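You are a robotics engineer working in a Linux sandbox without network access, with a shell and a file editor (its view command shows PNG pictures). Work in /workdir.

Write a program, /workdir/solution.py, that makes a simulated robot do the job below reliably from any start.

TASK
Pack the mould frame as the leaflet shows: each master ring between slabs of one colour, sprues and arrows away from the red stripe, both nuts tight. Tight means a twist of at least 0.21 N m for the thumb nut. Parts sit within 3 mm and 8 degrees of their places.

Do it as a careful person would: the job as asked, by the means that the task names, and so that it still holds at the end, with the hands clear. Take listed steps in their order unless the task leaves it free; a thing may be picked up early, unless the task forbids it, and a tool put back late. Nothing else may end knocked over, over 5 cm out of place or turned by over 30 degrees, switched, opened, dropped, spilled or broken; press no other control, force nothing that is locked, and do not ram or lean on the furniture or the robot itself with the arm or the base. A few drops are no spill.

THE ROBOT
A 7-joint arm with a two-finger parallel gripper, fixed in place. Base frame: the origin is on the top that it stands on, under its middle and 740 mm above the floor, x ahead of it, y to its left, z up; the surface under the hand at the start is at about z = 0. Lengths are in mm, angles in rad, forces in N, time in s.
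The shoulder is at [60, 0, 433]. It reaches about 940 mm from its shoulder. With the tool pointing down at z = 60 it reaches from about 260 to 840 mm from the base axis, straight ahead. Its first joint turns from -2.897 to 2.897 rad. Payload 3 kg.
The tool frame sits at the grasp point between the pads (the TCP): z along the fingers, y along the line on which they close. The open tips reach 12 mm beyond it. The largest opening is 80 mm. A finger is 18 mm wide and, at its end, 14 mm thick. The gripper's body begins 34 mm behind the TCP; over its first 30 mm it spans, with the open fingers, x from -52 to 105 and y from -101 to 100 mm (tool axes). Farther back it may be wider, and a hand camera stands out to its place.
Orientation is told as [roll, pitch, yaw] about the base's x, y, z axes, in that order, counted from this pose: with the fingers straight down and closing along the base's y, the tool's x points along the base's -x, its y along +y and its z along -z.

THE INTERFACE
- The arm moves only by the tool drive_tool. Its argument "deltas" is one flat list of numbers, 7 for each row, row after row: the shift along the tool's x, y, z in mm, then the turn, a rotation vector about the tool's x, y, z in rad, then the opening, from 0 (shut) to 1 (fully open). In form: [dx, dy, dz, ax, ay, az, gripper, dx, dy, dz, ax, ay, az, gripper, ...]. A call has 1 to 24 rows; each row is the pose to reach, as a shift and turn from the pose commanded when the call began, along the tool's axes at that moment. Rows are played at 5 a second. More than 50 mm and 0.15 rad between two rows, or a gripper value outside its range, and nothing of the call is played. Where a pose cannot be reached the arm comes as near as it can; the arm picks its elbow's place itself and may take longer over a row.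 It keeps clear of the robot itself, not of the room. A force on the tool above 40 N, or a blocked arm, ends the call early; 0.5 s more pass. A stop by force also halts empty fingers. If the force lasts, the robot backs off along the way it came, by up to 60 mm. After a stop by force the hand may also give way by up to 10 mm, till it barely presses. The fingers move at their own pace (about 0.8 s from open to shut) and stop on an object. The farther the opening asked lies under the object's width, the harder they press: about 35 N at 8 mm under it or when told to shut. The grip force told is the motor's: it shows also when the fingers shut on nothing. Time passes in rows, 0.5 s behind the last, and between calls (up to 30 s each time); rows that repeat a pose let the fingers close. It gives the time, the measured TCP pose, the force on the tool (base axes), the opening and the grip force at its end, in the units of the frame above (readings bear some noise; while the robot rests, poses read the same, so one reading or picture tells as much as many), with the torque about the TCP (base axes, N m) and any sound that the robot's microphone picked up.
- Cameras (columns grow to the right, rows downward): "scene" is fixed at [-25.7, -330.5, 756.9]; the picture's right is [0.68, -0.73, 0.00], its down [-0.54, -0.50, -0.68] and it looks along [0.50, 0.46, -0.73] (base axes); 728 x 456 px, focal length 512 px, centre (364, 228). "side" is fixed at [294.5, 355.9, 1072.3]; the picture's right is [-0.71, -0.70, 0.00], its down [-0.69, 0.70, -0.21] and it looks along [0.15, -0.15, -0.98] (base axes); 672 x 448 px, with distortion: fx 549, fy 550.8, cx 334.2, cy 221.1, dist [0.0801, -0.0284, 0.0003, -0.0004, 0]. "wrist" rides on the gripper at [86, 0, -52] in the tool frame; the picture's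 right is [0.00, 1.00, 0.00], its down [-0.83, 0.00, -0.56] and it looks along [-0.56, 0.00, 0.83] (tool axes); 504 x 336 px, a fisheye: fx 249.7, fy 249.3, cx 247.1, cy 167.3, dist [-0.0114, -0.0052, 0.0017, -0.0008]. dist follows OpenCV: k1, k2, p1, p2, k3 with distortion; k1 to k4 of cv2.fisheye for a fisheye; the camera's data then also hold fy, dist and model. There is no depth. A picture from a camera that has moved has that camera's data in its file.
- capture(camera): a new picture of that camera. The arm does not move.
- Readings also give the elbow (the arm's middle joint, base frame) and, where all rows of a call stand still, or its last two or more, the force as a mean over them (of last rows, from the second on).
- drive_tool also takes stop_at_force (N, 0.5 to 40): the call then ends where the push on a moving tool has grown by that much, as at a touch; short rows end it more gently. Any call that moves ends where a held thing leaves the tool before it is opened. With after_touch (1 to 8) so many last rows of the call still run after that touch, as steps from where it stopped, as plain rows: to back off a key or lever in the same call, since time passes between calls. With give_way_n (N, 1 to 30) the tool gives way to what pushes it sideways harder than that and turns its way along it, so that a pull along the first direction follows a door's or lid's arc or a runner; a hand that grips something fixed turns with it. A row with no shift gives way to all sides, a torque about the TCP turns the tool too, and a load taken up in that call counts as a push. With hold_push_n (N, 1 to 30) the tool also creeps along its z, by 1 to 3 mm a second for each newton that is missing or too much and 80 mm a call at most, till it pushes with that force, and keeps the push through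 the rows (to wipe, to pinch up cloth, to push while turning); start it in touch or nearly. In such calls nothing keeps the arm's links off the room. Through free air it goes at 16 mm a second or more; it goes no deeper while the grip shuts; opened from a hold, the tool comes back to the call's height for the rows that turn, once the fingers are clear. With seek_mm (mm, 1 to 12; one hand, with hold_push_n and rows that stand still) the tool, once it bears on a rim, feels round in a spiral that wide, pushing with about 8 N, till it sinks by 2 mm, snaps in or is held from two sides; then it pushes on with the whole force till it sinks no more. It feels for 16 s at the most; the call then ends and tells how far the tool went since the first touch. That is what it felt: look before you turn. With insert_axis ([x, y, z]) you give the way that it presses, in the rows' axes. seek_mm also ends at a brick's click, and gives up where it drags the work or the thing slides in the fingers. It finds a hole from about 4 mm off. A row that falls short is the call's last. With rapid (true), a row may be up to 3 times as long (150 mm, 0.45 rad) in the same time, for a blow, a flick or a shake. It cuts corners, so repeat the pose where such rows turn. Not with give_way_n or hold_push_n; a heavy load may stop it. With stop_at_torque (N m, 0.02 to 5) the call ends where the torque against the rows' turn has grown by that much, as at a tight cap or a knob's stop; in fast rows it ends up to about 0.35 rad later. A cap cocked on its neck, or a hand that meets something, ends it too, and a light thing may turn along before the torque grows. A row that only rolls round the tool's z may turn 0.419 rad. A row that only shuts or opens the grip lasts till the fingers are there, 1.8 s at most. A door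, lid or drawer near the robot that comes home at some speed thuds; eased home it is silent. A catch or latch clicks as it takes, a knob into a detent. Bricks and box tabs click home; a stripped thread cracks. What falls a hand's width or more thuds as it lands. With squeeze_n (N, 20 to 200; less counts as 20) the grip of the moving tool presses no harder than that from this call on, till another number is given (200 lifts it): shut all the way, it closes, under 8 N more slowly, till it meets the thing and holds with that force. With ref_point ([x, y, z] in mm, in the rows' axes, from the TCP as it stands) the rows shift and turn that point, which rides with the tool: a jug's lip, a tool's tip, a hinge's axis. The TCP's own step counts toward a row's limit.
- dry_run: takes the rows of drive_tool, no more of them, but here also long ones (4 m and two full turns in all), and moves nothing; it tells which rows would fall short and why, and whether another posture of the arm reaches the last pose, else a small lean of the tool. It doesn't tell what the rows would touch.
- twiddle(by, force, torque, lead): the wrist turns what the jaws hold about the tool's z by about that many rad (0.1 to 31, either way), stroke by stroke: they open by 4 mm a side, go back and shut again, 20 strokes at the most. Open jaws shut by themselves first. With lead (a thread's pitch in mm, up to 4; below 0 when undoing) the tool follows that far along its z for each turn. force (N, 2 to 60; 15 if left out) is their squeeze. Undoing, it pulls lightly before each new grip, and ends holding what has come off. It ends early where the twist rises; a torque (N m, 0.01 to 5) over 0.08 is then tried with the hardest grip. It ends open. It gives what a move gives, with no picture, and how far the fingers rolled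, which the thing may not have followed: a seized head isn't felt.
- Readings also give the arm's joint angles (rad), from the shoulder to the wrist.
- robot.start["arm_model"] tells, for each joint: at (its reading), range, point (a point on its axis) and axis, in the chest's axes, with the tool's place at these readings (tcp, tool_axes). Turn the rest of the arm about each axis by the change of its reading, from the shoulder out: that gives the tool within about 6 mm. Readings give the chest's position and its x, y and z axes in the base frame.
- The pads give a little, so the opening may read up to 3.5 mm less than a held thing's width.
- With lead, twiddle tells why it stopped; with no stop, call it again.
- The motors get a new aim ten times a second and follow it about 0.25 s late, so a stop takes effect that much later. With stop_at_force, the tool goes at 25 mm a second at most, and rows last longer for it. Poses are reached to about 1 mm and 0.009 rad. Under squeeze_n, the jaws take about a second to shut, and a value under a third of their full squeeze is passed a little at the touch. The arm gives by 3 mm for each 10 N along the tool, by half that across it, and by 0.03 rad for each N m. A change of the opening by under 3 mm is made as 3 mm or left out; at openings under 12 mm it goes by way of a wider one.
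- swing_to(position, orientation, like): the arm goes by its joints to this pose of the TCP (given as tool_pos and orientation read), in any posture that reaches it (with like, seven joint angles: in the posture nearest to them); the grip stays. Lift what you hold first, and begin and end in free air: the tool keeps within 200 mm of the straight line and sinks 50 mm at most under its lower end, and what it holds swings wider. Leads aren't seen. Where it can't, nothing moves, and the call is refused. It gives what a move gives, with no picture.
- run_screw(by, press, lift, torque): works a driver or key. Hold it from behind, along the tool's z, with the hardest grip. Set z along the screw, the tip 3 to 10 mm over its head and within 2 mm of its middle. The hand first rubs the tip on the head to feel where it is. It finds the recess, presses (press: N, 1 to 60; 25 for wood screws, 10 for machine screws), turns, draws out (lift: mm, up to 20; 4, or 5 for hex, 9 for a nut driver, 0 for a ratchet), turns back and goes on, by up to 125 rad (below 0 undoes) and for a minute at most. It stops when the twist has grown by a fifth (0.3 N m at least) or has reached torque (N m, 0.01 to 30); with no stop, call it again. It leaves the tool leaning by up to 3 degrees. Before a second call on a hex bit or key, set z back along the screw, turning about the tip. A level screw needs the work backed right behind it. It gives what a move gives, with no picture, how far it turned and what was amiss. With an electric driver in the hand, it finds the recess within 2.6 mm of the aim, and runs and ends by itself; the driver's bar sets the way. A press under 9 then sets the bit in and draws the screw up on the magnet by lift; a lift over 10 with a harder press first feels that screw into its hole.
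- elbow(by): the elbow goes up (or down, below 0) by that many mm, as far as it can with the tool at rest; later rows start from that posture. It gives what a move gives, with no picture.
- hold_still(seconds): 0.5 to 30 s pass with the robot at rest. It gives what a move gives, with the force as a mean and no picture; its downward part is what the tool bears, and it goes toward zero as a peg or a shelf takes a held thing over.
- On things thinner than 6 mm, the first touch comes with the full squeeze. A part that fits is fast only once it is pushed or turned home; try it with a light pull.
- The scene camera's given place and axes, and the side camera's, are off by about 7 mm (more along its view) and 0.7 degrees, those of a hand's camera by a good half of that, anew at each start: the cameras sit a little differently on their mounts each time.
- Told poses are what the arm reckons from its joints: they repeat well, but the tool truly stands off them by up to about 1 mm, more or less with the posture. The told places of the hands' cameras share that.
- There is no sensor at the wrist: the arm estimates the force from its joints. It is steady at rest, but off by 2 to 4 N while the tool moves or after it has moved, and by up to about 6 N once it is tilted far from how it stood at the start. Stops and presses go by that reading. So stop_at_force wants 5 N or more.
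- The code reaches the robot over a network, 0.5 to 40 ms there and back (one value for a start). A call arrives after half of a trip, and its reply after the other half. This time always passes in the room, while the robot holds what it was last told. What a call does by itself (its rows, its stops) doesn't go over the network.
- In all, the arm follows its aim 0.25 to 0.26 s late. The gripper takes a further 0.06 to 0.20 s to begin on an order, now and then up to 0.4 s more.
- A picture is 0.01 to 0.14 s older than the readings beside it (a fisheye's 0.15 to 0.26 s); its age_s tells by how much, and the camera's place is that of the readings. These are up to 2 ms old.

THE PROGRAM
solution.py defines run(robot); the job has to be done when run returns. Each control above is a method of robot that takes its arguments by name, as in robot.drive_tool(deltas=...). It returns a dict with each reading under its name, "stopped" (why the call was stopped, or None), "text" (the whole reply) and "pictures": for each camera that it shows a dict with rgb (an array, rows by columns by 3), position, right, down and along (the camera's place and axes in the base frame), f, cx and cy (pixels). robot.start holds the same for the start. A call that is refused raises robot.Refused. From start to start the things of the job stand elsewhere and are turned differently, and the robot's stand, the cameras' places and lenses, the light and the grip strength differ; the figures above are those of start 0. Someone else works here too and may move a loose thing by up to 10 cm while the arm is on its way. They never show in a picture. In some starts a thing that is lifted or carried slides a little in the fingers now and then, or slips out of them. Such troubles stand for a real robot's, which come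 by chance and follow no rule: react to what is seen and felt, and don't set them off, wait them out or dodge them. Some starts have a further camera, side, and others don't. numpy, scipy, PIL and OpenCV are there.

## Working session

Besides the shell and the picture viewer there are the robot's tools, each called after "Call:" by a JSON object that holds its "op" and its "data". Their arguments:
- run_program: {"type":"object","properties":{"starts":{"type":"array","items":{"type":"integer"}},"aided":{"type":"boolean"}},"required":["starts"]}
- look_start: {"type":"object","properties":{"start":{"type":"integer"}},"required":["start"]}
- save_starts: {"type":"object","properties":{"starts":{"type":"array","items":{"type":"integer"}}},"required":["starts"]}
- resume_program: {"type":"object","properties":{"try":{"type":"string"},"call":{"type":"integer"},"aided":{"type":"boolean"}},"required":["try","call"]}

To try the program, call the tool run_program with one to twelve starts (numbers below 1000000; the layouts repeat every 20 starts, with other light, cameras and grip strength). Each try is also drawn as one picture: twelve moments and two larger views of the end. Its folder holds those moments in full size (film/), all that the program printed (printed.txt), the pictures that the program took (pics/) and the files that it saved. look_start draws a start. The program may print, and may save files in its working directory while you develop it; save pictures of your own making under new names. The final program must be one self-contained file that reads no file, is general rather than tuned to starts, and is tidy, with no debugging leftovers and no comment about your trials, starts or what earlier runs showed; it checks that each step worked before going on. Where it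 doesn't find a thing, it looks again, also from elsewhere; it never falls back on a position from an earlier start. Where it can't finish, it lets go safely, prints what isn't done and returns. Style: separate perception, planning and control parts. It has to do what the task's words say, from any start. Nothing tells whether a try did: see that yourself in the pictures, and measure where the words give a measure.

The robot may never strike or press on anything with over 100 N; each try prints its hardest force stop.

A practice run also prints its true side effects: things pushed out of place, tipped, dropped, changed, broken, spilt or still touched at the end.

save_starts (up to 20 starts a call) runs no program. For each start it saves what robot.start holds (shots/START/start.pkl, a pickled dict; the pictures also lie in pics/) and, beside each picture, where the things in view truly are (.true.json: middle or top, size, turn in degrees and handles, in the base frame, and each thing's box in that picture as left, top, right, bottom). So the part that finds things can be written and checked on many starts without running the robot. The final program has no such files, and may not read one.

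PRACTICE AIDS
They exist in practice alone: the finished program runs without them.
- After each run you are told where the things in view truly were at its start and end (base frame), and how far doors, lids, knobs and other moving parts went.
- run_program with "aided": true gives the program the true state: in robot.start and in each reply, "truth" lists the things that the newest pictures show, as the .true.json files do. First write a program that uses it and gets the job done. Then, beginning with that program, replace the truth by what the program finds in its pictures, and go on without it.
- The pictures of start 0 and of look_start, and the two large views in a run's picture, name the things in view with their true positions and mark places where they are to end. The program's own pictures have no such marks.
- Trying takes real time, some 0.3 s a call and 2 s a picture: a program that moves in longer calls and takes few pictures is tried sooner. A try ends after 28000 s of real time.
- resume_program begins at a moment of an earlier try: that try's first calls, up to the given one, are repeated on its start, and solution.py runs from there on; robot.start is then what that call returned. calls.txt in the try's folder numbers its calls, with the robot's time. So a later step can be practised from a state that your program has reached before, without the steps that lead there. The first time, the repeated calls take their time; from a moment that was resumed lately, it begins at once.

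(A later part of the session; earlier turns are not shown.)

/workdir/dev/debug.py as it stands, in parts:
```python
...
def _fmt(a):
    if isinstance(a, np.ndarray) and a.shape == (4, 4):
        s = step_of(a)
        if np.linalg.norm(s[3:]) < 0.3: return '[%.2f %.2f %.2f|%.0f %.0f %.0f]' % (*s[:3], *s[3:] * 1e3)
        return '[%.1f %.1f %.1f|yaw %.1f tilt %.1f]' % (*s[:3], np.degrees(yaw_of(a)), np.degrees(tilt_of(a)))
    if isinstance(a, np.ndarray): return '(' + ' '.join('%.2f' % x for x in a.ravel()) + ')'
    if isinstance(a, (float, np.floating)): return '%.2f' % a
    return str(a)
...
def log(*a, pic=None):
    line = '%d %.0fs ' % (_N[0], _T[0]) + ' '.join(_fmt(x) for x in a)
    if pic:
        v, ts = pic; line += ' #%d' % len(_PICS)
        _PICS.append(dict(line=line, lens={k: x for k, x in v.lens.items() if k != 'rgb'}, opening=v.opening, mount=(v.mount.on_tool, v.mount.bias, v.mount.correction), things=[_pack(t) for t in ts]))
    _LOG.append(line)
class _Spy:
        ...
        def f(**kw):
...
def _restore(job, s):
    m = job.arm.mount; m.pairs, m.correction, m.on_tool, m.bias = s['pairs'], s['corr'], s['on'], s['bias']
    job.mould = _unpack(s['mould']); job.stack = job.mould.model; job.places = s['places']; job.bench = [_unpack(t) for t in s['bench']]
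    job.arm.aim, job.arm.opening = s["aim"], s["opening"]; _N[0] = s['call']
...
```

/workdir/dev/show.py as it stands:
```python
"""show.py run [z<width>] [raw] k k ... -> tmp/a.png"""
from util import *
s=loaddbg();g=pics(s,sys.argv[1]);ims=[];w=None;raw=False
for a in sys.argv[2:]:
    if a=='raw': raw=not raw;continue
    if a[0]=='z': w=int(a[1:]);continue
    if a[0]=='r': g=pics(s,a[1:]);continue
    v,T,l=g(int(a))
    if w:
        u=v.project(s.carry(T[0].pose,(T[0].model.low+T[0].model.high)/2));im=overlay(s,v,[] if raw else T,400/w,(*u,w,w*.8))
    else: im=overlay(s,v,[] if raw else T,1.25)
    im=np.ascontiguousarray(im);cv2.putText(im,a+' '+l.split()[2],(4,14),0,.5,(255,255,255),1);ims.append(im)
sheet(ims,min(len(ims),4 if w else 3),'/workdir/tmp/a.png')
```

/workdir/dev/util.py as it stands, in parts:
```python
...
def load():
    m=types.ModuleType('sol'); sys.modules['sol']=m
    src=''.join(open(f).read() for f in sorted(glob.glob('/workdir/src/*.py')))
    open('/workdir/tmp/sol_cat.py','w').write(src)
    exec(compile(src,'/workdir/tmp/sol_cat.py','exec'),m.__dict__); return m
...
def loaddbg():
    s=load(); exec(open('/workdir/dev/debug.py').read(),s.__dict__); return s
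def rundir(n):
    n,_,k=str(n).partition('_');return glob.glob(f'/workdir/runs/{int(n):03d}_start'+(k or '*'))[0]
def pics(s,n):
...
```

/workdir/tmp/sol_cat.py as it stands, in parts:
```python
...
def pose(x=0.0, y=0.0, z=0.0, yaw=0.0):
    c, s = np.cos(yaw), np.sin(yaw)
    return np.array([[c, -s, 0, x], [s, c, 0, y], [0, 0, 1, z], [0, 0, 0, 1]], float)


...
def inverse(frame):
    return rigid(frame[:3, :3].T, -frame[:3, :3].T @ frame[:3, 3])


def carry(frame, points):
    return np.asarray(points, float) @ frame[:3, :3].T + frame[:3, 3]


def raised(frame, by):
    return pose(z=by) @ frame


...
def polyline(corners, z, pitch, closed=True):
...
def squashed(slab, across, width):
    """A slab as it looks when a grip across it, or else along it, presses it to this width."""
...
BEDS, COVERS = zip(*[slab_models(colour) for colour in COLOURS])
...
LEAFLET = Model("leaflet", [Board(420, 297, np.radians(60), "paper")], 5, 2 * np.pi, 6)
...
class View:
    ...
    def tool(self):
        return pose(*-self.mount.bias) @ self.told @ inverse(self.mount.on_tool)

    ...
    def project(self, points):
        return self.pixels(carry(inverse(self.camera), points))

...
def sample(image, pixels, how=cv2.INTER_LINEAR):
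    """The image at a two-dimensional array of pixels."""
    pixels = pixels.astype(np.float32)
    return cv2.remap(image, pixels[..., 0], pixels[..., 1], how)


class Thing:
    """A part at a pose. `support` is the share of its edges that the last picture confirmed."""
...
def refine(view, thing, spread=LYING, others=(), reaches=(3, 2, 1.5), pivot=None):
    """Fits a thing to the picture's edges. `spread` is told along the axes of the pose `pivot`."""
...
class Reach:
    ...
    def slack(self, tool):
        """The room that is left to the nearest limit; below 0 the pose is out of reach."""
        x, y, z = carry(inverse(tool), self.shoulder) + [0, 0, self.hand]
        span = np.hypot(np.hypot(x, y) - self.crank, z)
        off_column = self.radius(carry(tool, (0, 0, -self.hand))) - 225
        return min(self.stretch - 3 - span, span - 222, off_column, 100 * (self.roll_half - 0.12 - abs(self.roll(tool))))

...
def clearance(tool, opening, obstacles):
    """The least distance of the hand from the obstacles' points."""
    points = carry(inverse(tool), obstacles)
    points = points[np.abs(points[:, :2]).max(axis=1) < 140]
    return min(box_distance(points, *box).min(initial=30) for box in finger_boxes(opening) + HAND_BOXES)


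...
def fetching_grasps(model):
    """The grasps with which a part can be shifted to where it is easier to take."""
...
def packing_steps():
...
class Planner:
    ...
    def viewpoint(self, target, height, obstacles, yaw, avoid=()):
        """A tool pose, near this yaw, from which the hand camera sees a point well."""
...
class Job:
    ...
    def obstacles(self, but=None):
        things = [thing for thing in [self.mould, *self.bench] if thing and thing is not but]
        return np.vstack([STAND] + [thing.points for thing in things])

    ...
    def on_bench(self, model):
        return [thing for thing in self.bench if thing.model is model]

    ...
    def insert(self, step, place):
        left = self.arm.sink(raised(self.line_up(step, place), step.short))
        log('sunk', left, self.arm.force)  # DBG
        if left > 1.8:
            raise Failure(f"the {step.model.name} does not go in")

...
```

View /workdir/tmp/a.png

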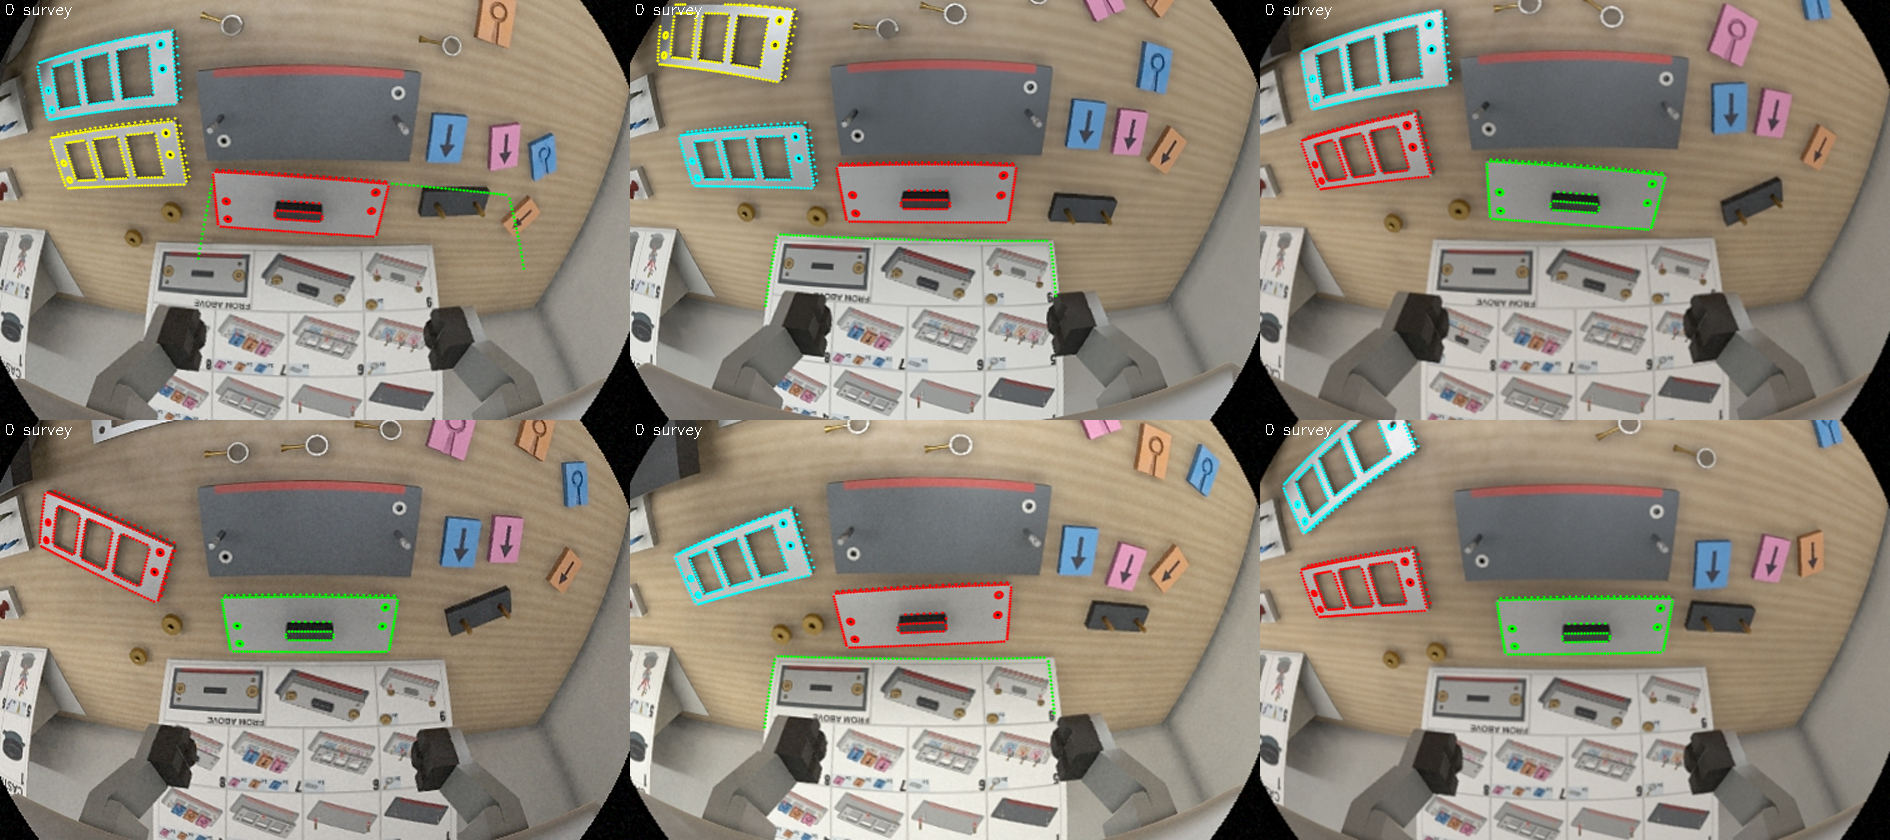

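```bash
cd /workdir && grep -E '^(35[4-9]|36[0-9]|37[0-2]) ' runs/021_start2/log.txt | cut -c1-130; grep -E '^35[6-8] ' runs/021_start2/replies.txt | cut -c1-200; tail -n 12 runs/021_start0/log.txt | cut -c1-120 | head -3; grep -E '^30[0-9] ' runs/021_start0/log.txt | cut -c1-130; cat > tmp/dbg1.py <<'E'
import sys;sys.path.insert(0,'dev')
from util import *
s=loaddbg()
class R: pass
def job(run,k):
    r=R();r.start=pickle.load(open('shots/%d/start.pkl'%(int(run.split('_')[1])%20),'rb'));j=s.Job(r)
    s._restore(j,pickle.load(open(rundir(run)+'/dbg.pkl','rb'))['states'][k]);return j
if __name__=='__main__':
    j=job('21_0',9);f=j.on_bench(s.FRAME)[0];print(f.pose[:3,3]);
    for y in (0,1,2): print(j.planner.viewpoint(f.pose[:3,3],90,j.obstacles(),y) is None)
    for run,k,m in (('21_5',7,s.RING),('21_9',11,s.COVERS[1])):
        j=job(run,k);seat=j.mould.pose@s.packing_steps()[k].seat
        for t in j.on_bench(m):
            O=j.obstacles(t);print(s._fmt(t.pose))
            G=s.fetching_grasps(m);G=sorted(G,key=lambda g:-j.reach.slack(t.pose@g.tool))[:10]
            for g in G: print('  ',s._fmt(g.tool),'slack %.1f %.1f clear %.1f'%(j.reach.slack(t.pose@g.tool),j.reach.slack(s.raised(t.pose@g.tool,40)),s.clearance(t.pose@g.tool,g.opening,O)),'place %.1f %.1f'%(j.reach.slack(s.raised(seat@g.tool,10)),s.clearance(s.raised(seat@g.tool,10),g.width+6,O)))
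E
python3 tmp/dbg1.py
```

```text
354 490s confirm pink cover [('pink cover', '[0.22 0.06 0.00|0 0 1]', '0.95', '0.92')] #59
354 490s grasp 6.27 [0.0 0.0 16.5|yaw 180.0 tilt 180.0]
357 495s confirm pink cover [0.21 -0.24 0.00|0 0 -4] 0.93 0.79 #60
358 497s !! drive_tool stopped in row 7: the force on the tool changed by as much as was asked; the commanded pose now lies on the
358 497s FAIL the arm did not get there (stopped in row 7: the force on the tool changed by as much as was asked; the commanded po
359 497s recover 71.00 [716.0 276.8 23.9|yaw 47.5 tilt 179.8] #61
365 503s survey #62
368 505s confirm pink cover [] #63
372 508s stock pink cover [687.5 338.7 0.0|yaw -129.9 tilt 0.0] 0.94 0.90
372 508s survey #64
356 drive_tool {'stop_at_force': 12} rows 13 t 495.3 p [716.5, 276.5, 41.9] o [0.0, 0.001, 0.827] F [0.4, 0.8, 1.5] M [-0.13, -0.01, 0.06] g 70.8 0.1 q [0.393, 1.117, 0.007, 1.349, -0.009, 0.677, -0.4
358 drive_tool {'stop_at_force': 10} rows 8 t 497.3 p [716.0, 276.8, 23.9] o [0.003, 0.002, 0.829] F [1.3, 0.9, 1.4] M [-0.12, 0.21, 0.05] g 71.0 0.1 q [0.391, 1.164, 0.01, 1.312, -0.01, 0.668, -0.426
327 468s FAIL there is no pose from which to see that place
328 468s recover 79.90 [445.4 127.9 149.8|yaw -61.8 tilt 180.0] #57
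333 472s survey #58
303 448s sunk 0.31 (0.40 0.60 3.50)
309 455s placed [-0.25 0.50 -0.08|-1 -0 -38] 0.82 0.78 #50
309 455s == step 9 window frame real 712
309 455s FAIL there is no pose from which to see that place
[234.56  16.93   0.  ]
False
True
False
[386.2 -154.6 0.0|yaw 86.7 tilt 0.0]
   [0.0 0.0 15.2|yaw -124.4 tilt 180.0] slack 122.9 100.0 clear -7.5 place 194.9 8.7
   [0.0 0.0 15.2|yaw -90.0 tilt 180.0] slack 122.9 100.0 clear -22.3 place 142.5 8.7
   [0.0 0.0 15.2|yaw -72.8 tilt 180.0] slack 122.9 100.0 clear -24.7 place 112.5 8.7
   [0.0 0.0 15.2|yaw -107.2 tilt 180.0] slack 122.9 100.0 clear -20.6 place 172.5 8.7
   [0.0 0.0 15.2|yaw -55.6 tilt 180.0] slack 122.9 100.0 clear -22.4 place 82.5 8.7
   [0.0 0.0 15.2|yaw 55.6 tilt 180.0] slack 60.2 60.2 clear -15.7 place 31.8 8.7
   [0.0 0.0 15.2|yaw 72.8 tilt 180.0] slack 30.2 30.2 clear -24.7 place 61.8 8.7
   [0.0 0.0 15.2|yaw 90.0 tilt 180.0] slack 0.2 0.2 clear -23.7 place 91.8 8.7
   [0.0 0.0 15.2|yaw 124.4 tilt 180.0] slack -20.0 -20.0 clear -18.1 place 151.8 8.7
   [0.0 0.0 15.2|yaw 107.2 tilt 180.0] slack -29.8 -29.8 clear -21.3 place 121.8 8.7
[505.6 -175.5 0.0|yaw -58.2 tilt 0.0]
   [0.0 0.0 15.2|yaw 107.2 tilt 180.0] slack 222.1 204.5 clear -6.8 place 121.8 8.7
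   [0.0 0.0 15.2|yaw 55.6 tilt 180.0] slack 222.1 204.5 clear -7.0 place 31.8 8.7
   [0.0 0.0 15.2|yaw 72.8 tilt 180.0] slack 222.1 204.5 clear -6.8 place 61.8 8.7
   [0.0 0.0 15.2|yaw 90.0 tilt 180.0] slack 222.1 204.5 clear -6.8 place 91.8 8.7
   [0.0 0.0 15.2|yaw 124.4 tilt 180.0] slack 199.7 199.7 clear -4.2 place 151.8 8.7
   [0.0 0.0 15.2|yaw -55.6 tilt 180.0] slack 34.6 34.6 clear -6.8 place 82.5 8.7
   [0.0 0.0 15.2|yaw -124.4 tilt 180.0] slack 5.6 5.6 clear -7.0 place 194.9 8.7
   [0.0 0.0 15.2|yaw -72.8 tilt 180.0] slack 4.6 4.6 clear -6.8 place 112.5 8.7
   [0.0 0.0 15.2|yaw -107.2 tilt 180.0] slack -24.4 -24.4 clear -6.8 place 172.5 8.7
   [0.0 0.0 15.2|yaw -90.0 tilt 180.0] slack -25.4 -25.4 clear -6.8 place 142.5 8.7
[781.1 409.4 0.0|yaw -120.6 tilt 0.0]
   [17.0 0.0 15.6|yaw 180.0 tilt 168.0] slack -12.0 -0.4 clear 30.0 place 155.7 0.2
   [0.0 -24.0 17.0|yaw -90.0 tilt 144.0] slack -12.3 0.7 clear 30.0 place 172.7 0.1
   [0.0 -24.0 16.9|yaw -90.0 tilt 148.0] slack -13.5 -0.9 clear 30.0 place 171.3 0.5
   [0.0 -24.0 16.8|yaw -90.0 tilt 152.0] slack -15.2 -3.0 clear 30.0 place 170.6 0.0
   [0.0 -12.0 17.0|yaw -90.0 tilt 144.0] slack -16.6 -3.7 clear 30.0 place 175.0 0.0
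   [17.0 0.0 15.6|yaw -0.0 tilt 168.0] slack -17.3 -17.3 clear 30.0 place -12.3 0.2
   [0.0 -24.0 16.6|yaw -90.0 tilt 156.0] slack -17.6 -5.7 clear 30.0 place 170.5 0.0
   [9.0 0.0 16.0|yaw -0.0 tilt 164.0] slack -17.7 -17.7 clear 30.0 place -13.0 0.6
   [0.0 -12.0 16.9|yaw -90.0 tilt 148.0] slack -17.9 -5.4 clear 30.0 place 173.8 0.6
   [0.0 0.0 16.0|yaw -0.0 tilt 164.0] slack -18.0 -17.1 clear 30.0 place -11.9 0.8
```

```bash
cd /workdir && python3 dev/show.py 21_2 60 61 62 r21_5 48 49 r21_10 raw 34; grep leaflet runs/021_start{3,5,11}/log.txt | cut -c1-140;  grep -E '^(19[5-9]|2[0-2][0-9]) ' runs/021_start10/log.txt | cut -c1-130
```

```text
runs/021_start3/log.txt:36 95s stock leaflet [460.7 -446.5 0.0|yaw 179.9 tilt 0.0] 0.92 0.37
runs/021_start5/log.txt:29 75s stock leaflet [186.39 -117.81 0.00|0 0 21] 0.66 0.54
runs/021_start11/log.txt:35 88s stock leaflet [670.2 -31.9 0.0|yaw -135.4 tilt 0.0] 0.76 0.39
198 269s confirm blue bed [('blue bed', '[0.31 -0.54 0.00|0 0 2]', '0.96', '0.93')] #31
198 269s fetch [9.0 0.0 16.6|yaw -0.0 tilt 156.0] [771.1 428.8 0.0|yaw -143.3 tilt 0.0] [681.1 392.8 0.0|yaw -143.3 tilt 0.0]
199 271s !! drive_tool out of reach, approached as far as the arm can: row 7 (row 7: the arm is stretched; short by 5.0 mm and 0.1
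199 271s FAIL the arm did not get there (out of reach)
200 271s recover 71.00 [695.5 444.9 76.0|yaw 29.3 tilt 175.7] #32
205 276s survey #33
208 278s confirm blue bed [('blue bed', '[-0.16 0.54 0.00|0 0 -8]', '0.98', '0.83')] #34
208 278s fetch [9.0 0.0 16.6|yaw -0.0 tilt 156.0] [771.6 428.5 0.0|yaw -143.8 tilt 0.0] [681.6 392.5 0.0|yaw -143.8 tilt 0.0]
212 289s confirm blue bed [2.50 2.50 0.00|0 0 -20] 0.00 -0.00 #35
212 289s FAIL the blue bed is gone from its place
213 289s recover 71.00 [764.3 423.2 41.6|yaw -143.9 tilt 155.9] #36
219 295s survey #37
222 304s stock blue bed [841.7 424.1 0.0|yaw -149.4 tilt 0.0] 0.99 0.87
222 304s survey #38
225 309s confirm blue bed [('blue bed', '[0.30 -0.41 0.00|0 0 3]', '0.96', '0.92')] #39
225 309s FAIL the hand cannot get at the blue bed
226 309s recover 79.00 [698.3 463.3 199.8|yaw -15.2 tilt 179.9] #40
```

View /workdir/tmp/a.png

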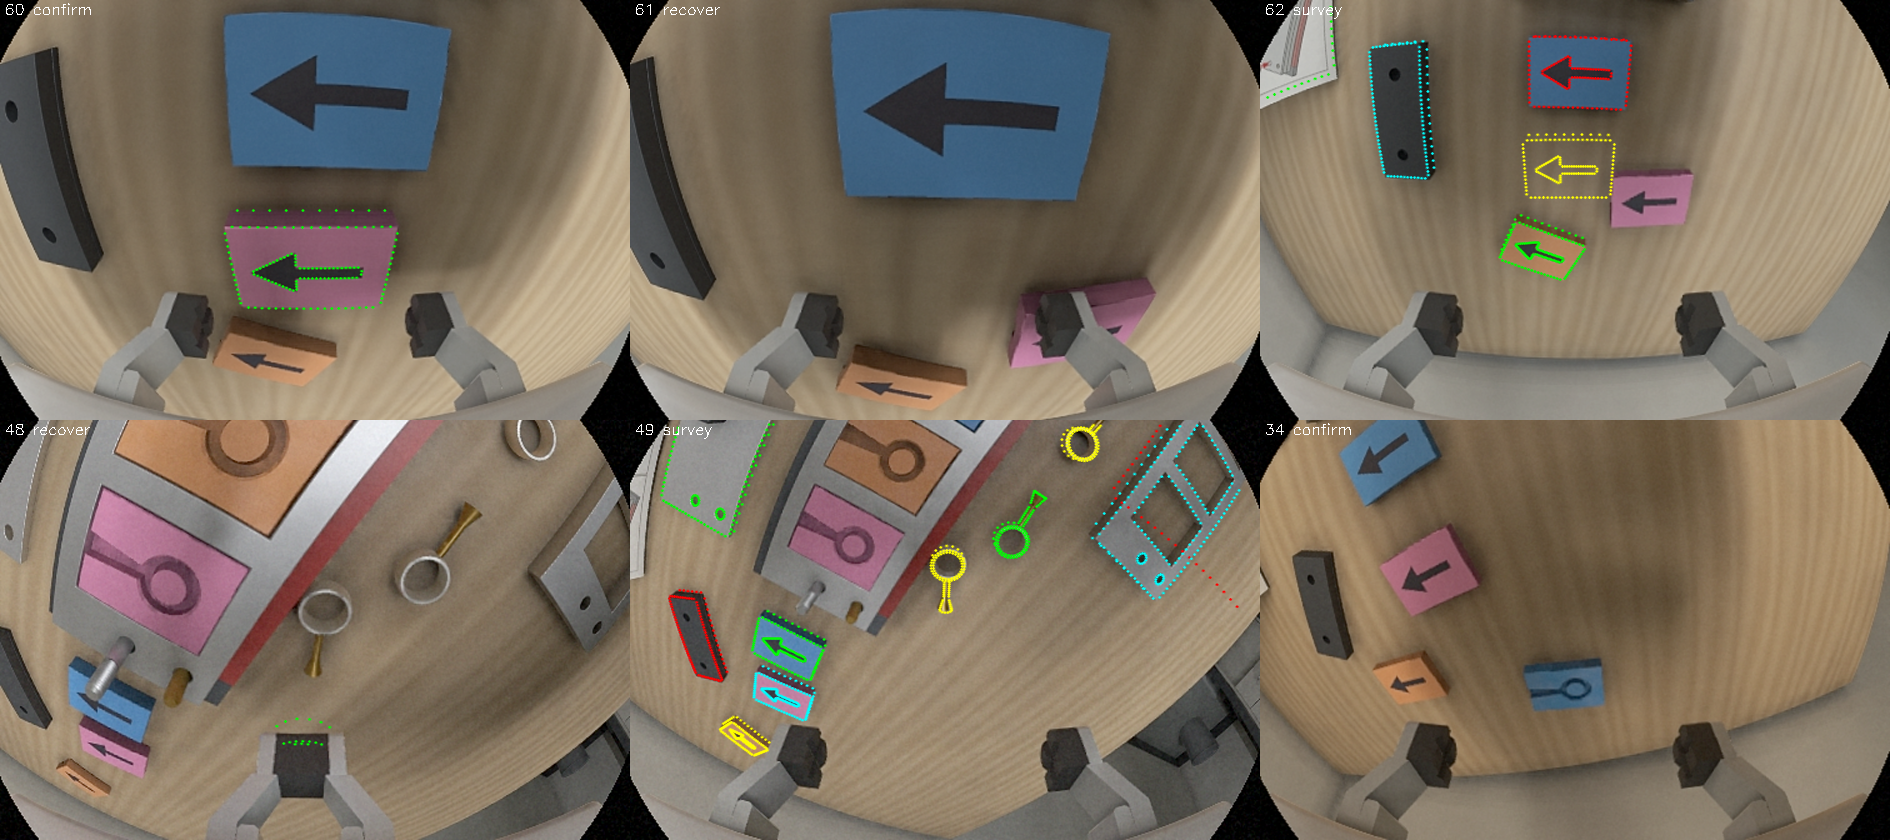

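```bash
cd /workdir && cat > tmp/t2.py <<'E'
import sys,time,itertools;sys.path.insert(0,'dev')
from util import *
s=loaddbg()
for run,a,b in (('21_11',24,25),('21_5',23,24)):
    g=pics(s,run);v0,T0,_=g(a);v,T,_=g(b);m=s.squashed(T0[0].model,False,58.5)
    held=s.inverse(v0.tool)@T0[0].pose;p=s.Thing(m,v.tool@held)
    for dz in range(0,12,2):
        q=s.refine(v,s.Thing(m,s.raised(p.pose,-dz)),(3,1,3,.01,.1,.02),[T[1]],pivot=v.tool);print(dz,s._fmt(s.inverse(v.tool)@q.pose@s.inverse(held)),'%.2f'%q.support)
def find_leaflet(view, base):
    board=s.LEAFLET.bodies[0]
    def rim(m): 
        h=board.width/2+m
        return s.carry(board.lean,s.polyline([(-h,100),(-h,-m),(h,-m),(h,100)],0,14,False)[:,:3])
    r0=s.polyline([(-210,100),(-210,0),(210,0),(210,100)],0,14,False);out=np.cross(r0[:,3:],(0,0,1))
    pale=np.log(view.image[...,2]+4)
    places=np.array([base@s.pose(x,y,0,yaw) for x in range(-120,121,5) for y in range(120,300,3) for yaw in (-.03,0,.03)])
    def level(offs):
        L=[]
        for o in offs:
            P=s.carry(board.lean,r0[:,:3]+o*out) if o<0 else s.carry(board.lean,r0[:,:3])+o*out
            L.append(s.sample(pale,view.project(np.einsum('kij,nj->kni',places[:,:3,:3],P)+places[:,None,:3,3])))
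        return np.max(L,axis=0)
    c=np.clip(level([-3,-6])-level([4,12]),-.2,.2).mean(axis=1)
    k=c.argmax();far=np.abs((s.inverse(base)@places)[:,1,3]-(s.inverse(base)@places[k])[1,3])>15
    return s.refine(view,s.Thing(s.LEAFLET,places[k])),c[k],c[far].max(),places[k]
for k in range(12):
    g=pics(s,f'21_{k}');v,_,_=g(0);v1,T,_=g(1);v.mount=v1.mount;t=time.time()
    L,c,c2,p=find_leaflet(v,T[0].pose);print(k,s._fmt(s.inverse(T[0].pose)@p),s._fmt(s.inverse(T[0].pose)@L.pose),'%.2f %.3f %.3f %.1fs'%(L.support,c,c2,time.time()-t))
E
python3 tmp/t2.py
```

```text
0 [0.49 0.11 0.43|1 -67 -8] 0.16
2 [2.12 -0.41 0.72|-1 45 -1] 0.17
4 [-0.99 0.36 5.30|-0 -70 -21] 0.31
6 [-0.24 0.01 6.60|4 9 -1] 0.79
8 [-0.25 0.01 6.61|3 9 -1] 0.79
10 [2.44 -1.16 8.80|-2 21 15] 0.16
0 [-1.16 -0.07 2.36|-3 17 7] 0.58
2 [-0.22 0.08 2.28|3 0 4] 0.83
4 [-0.23 0.08 2.29|3 0 4] 0.84
6 [3.31 0.67 3.92|-5 -11 5] 0.21
8 [1.42 -0.49 7.33|3 4 1] 0.23
10 [0.80 -0.25 10.31|1 -55 10] 0.21
0 [-5.00 198.00 0.00|0 0 -30] [-3.83 201.75 0.00|0 0 -2] 0.97 0.184 0.097 0.5s
1 [25.00 192.00 0.00|0 0 0] [28.68 197.29 0.00|0 0 -1] 0.96 0.200 0.109 0.5s
2 [45.00 189.00 0.00|0 0 -30] [47.22 194.00 0.00|0 0 -25] 0.98 0.200 0.110 0.5s
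3 [0.00 195.00 0.00|0 0 0] [3.96 202.21 0.00|0 0 3] 0.97 0.200 0.107 0.5s
4 [0.00 198.00 0.00|0 0 0] [-3.57 202.82 0.00|0 0 2] 0.98 0.200 0.086 0.5s
5 [10.00 192.00 0.00|0 0 0] [12.06 195.71 0.00|0 0 6] 0.97 0.197 0.086 0.5s
6 [0.00 201.00 0.00|0 0 0] [3.19 202.41 0.00|0 0 -1] 0.97 0.192 0.086 0.5s
7 [0.00 198.00 0.00|0 0 0] [-2.66 202.59 0.00|0 0 4] 0.98 0.200 0.087 0.5s
8 [40.00 189.00 0.00|0 0 0] [42.42 193.42 0.00|0 0 6] 0.96 0.200 0.115 0.5s
9 [0.00 198.00 0.00|0 0 0] [2.61 201.69 0.00|0 0 -7] 0.96 0.200 0.099 0.5s
10 [0.00 195.00 0.00|0 0 0] [3.59 201.80 0.00|0 0 1] 0.98 0.200 0.095 0.5s
11 [0.00 195.00 0.00|0 0 0] [-3.11 202.55 0.00|0 0 0] 0.98 0.200 0.102 0.5s
```

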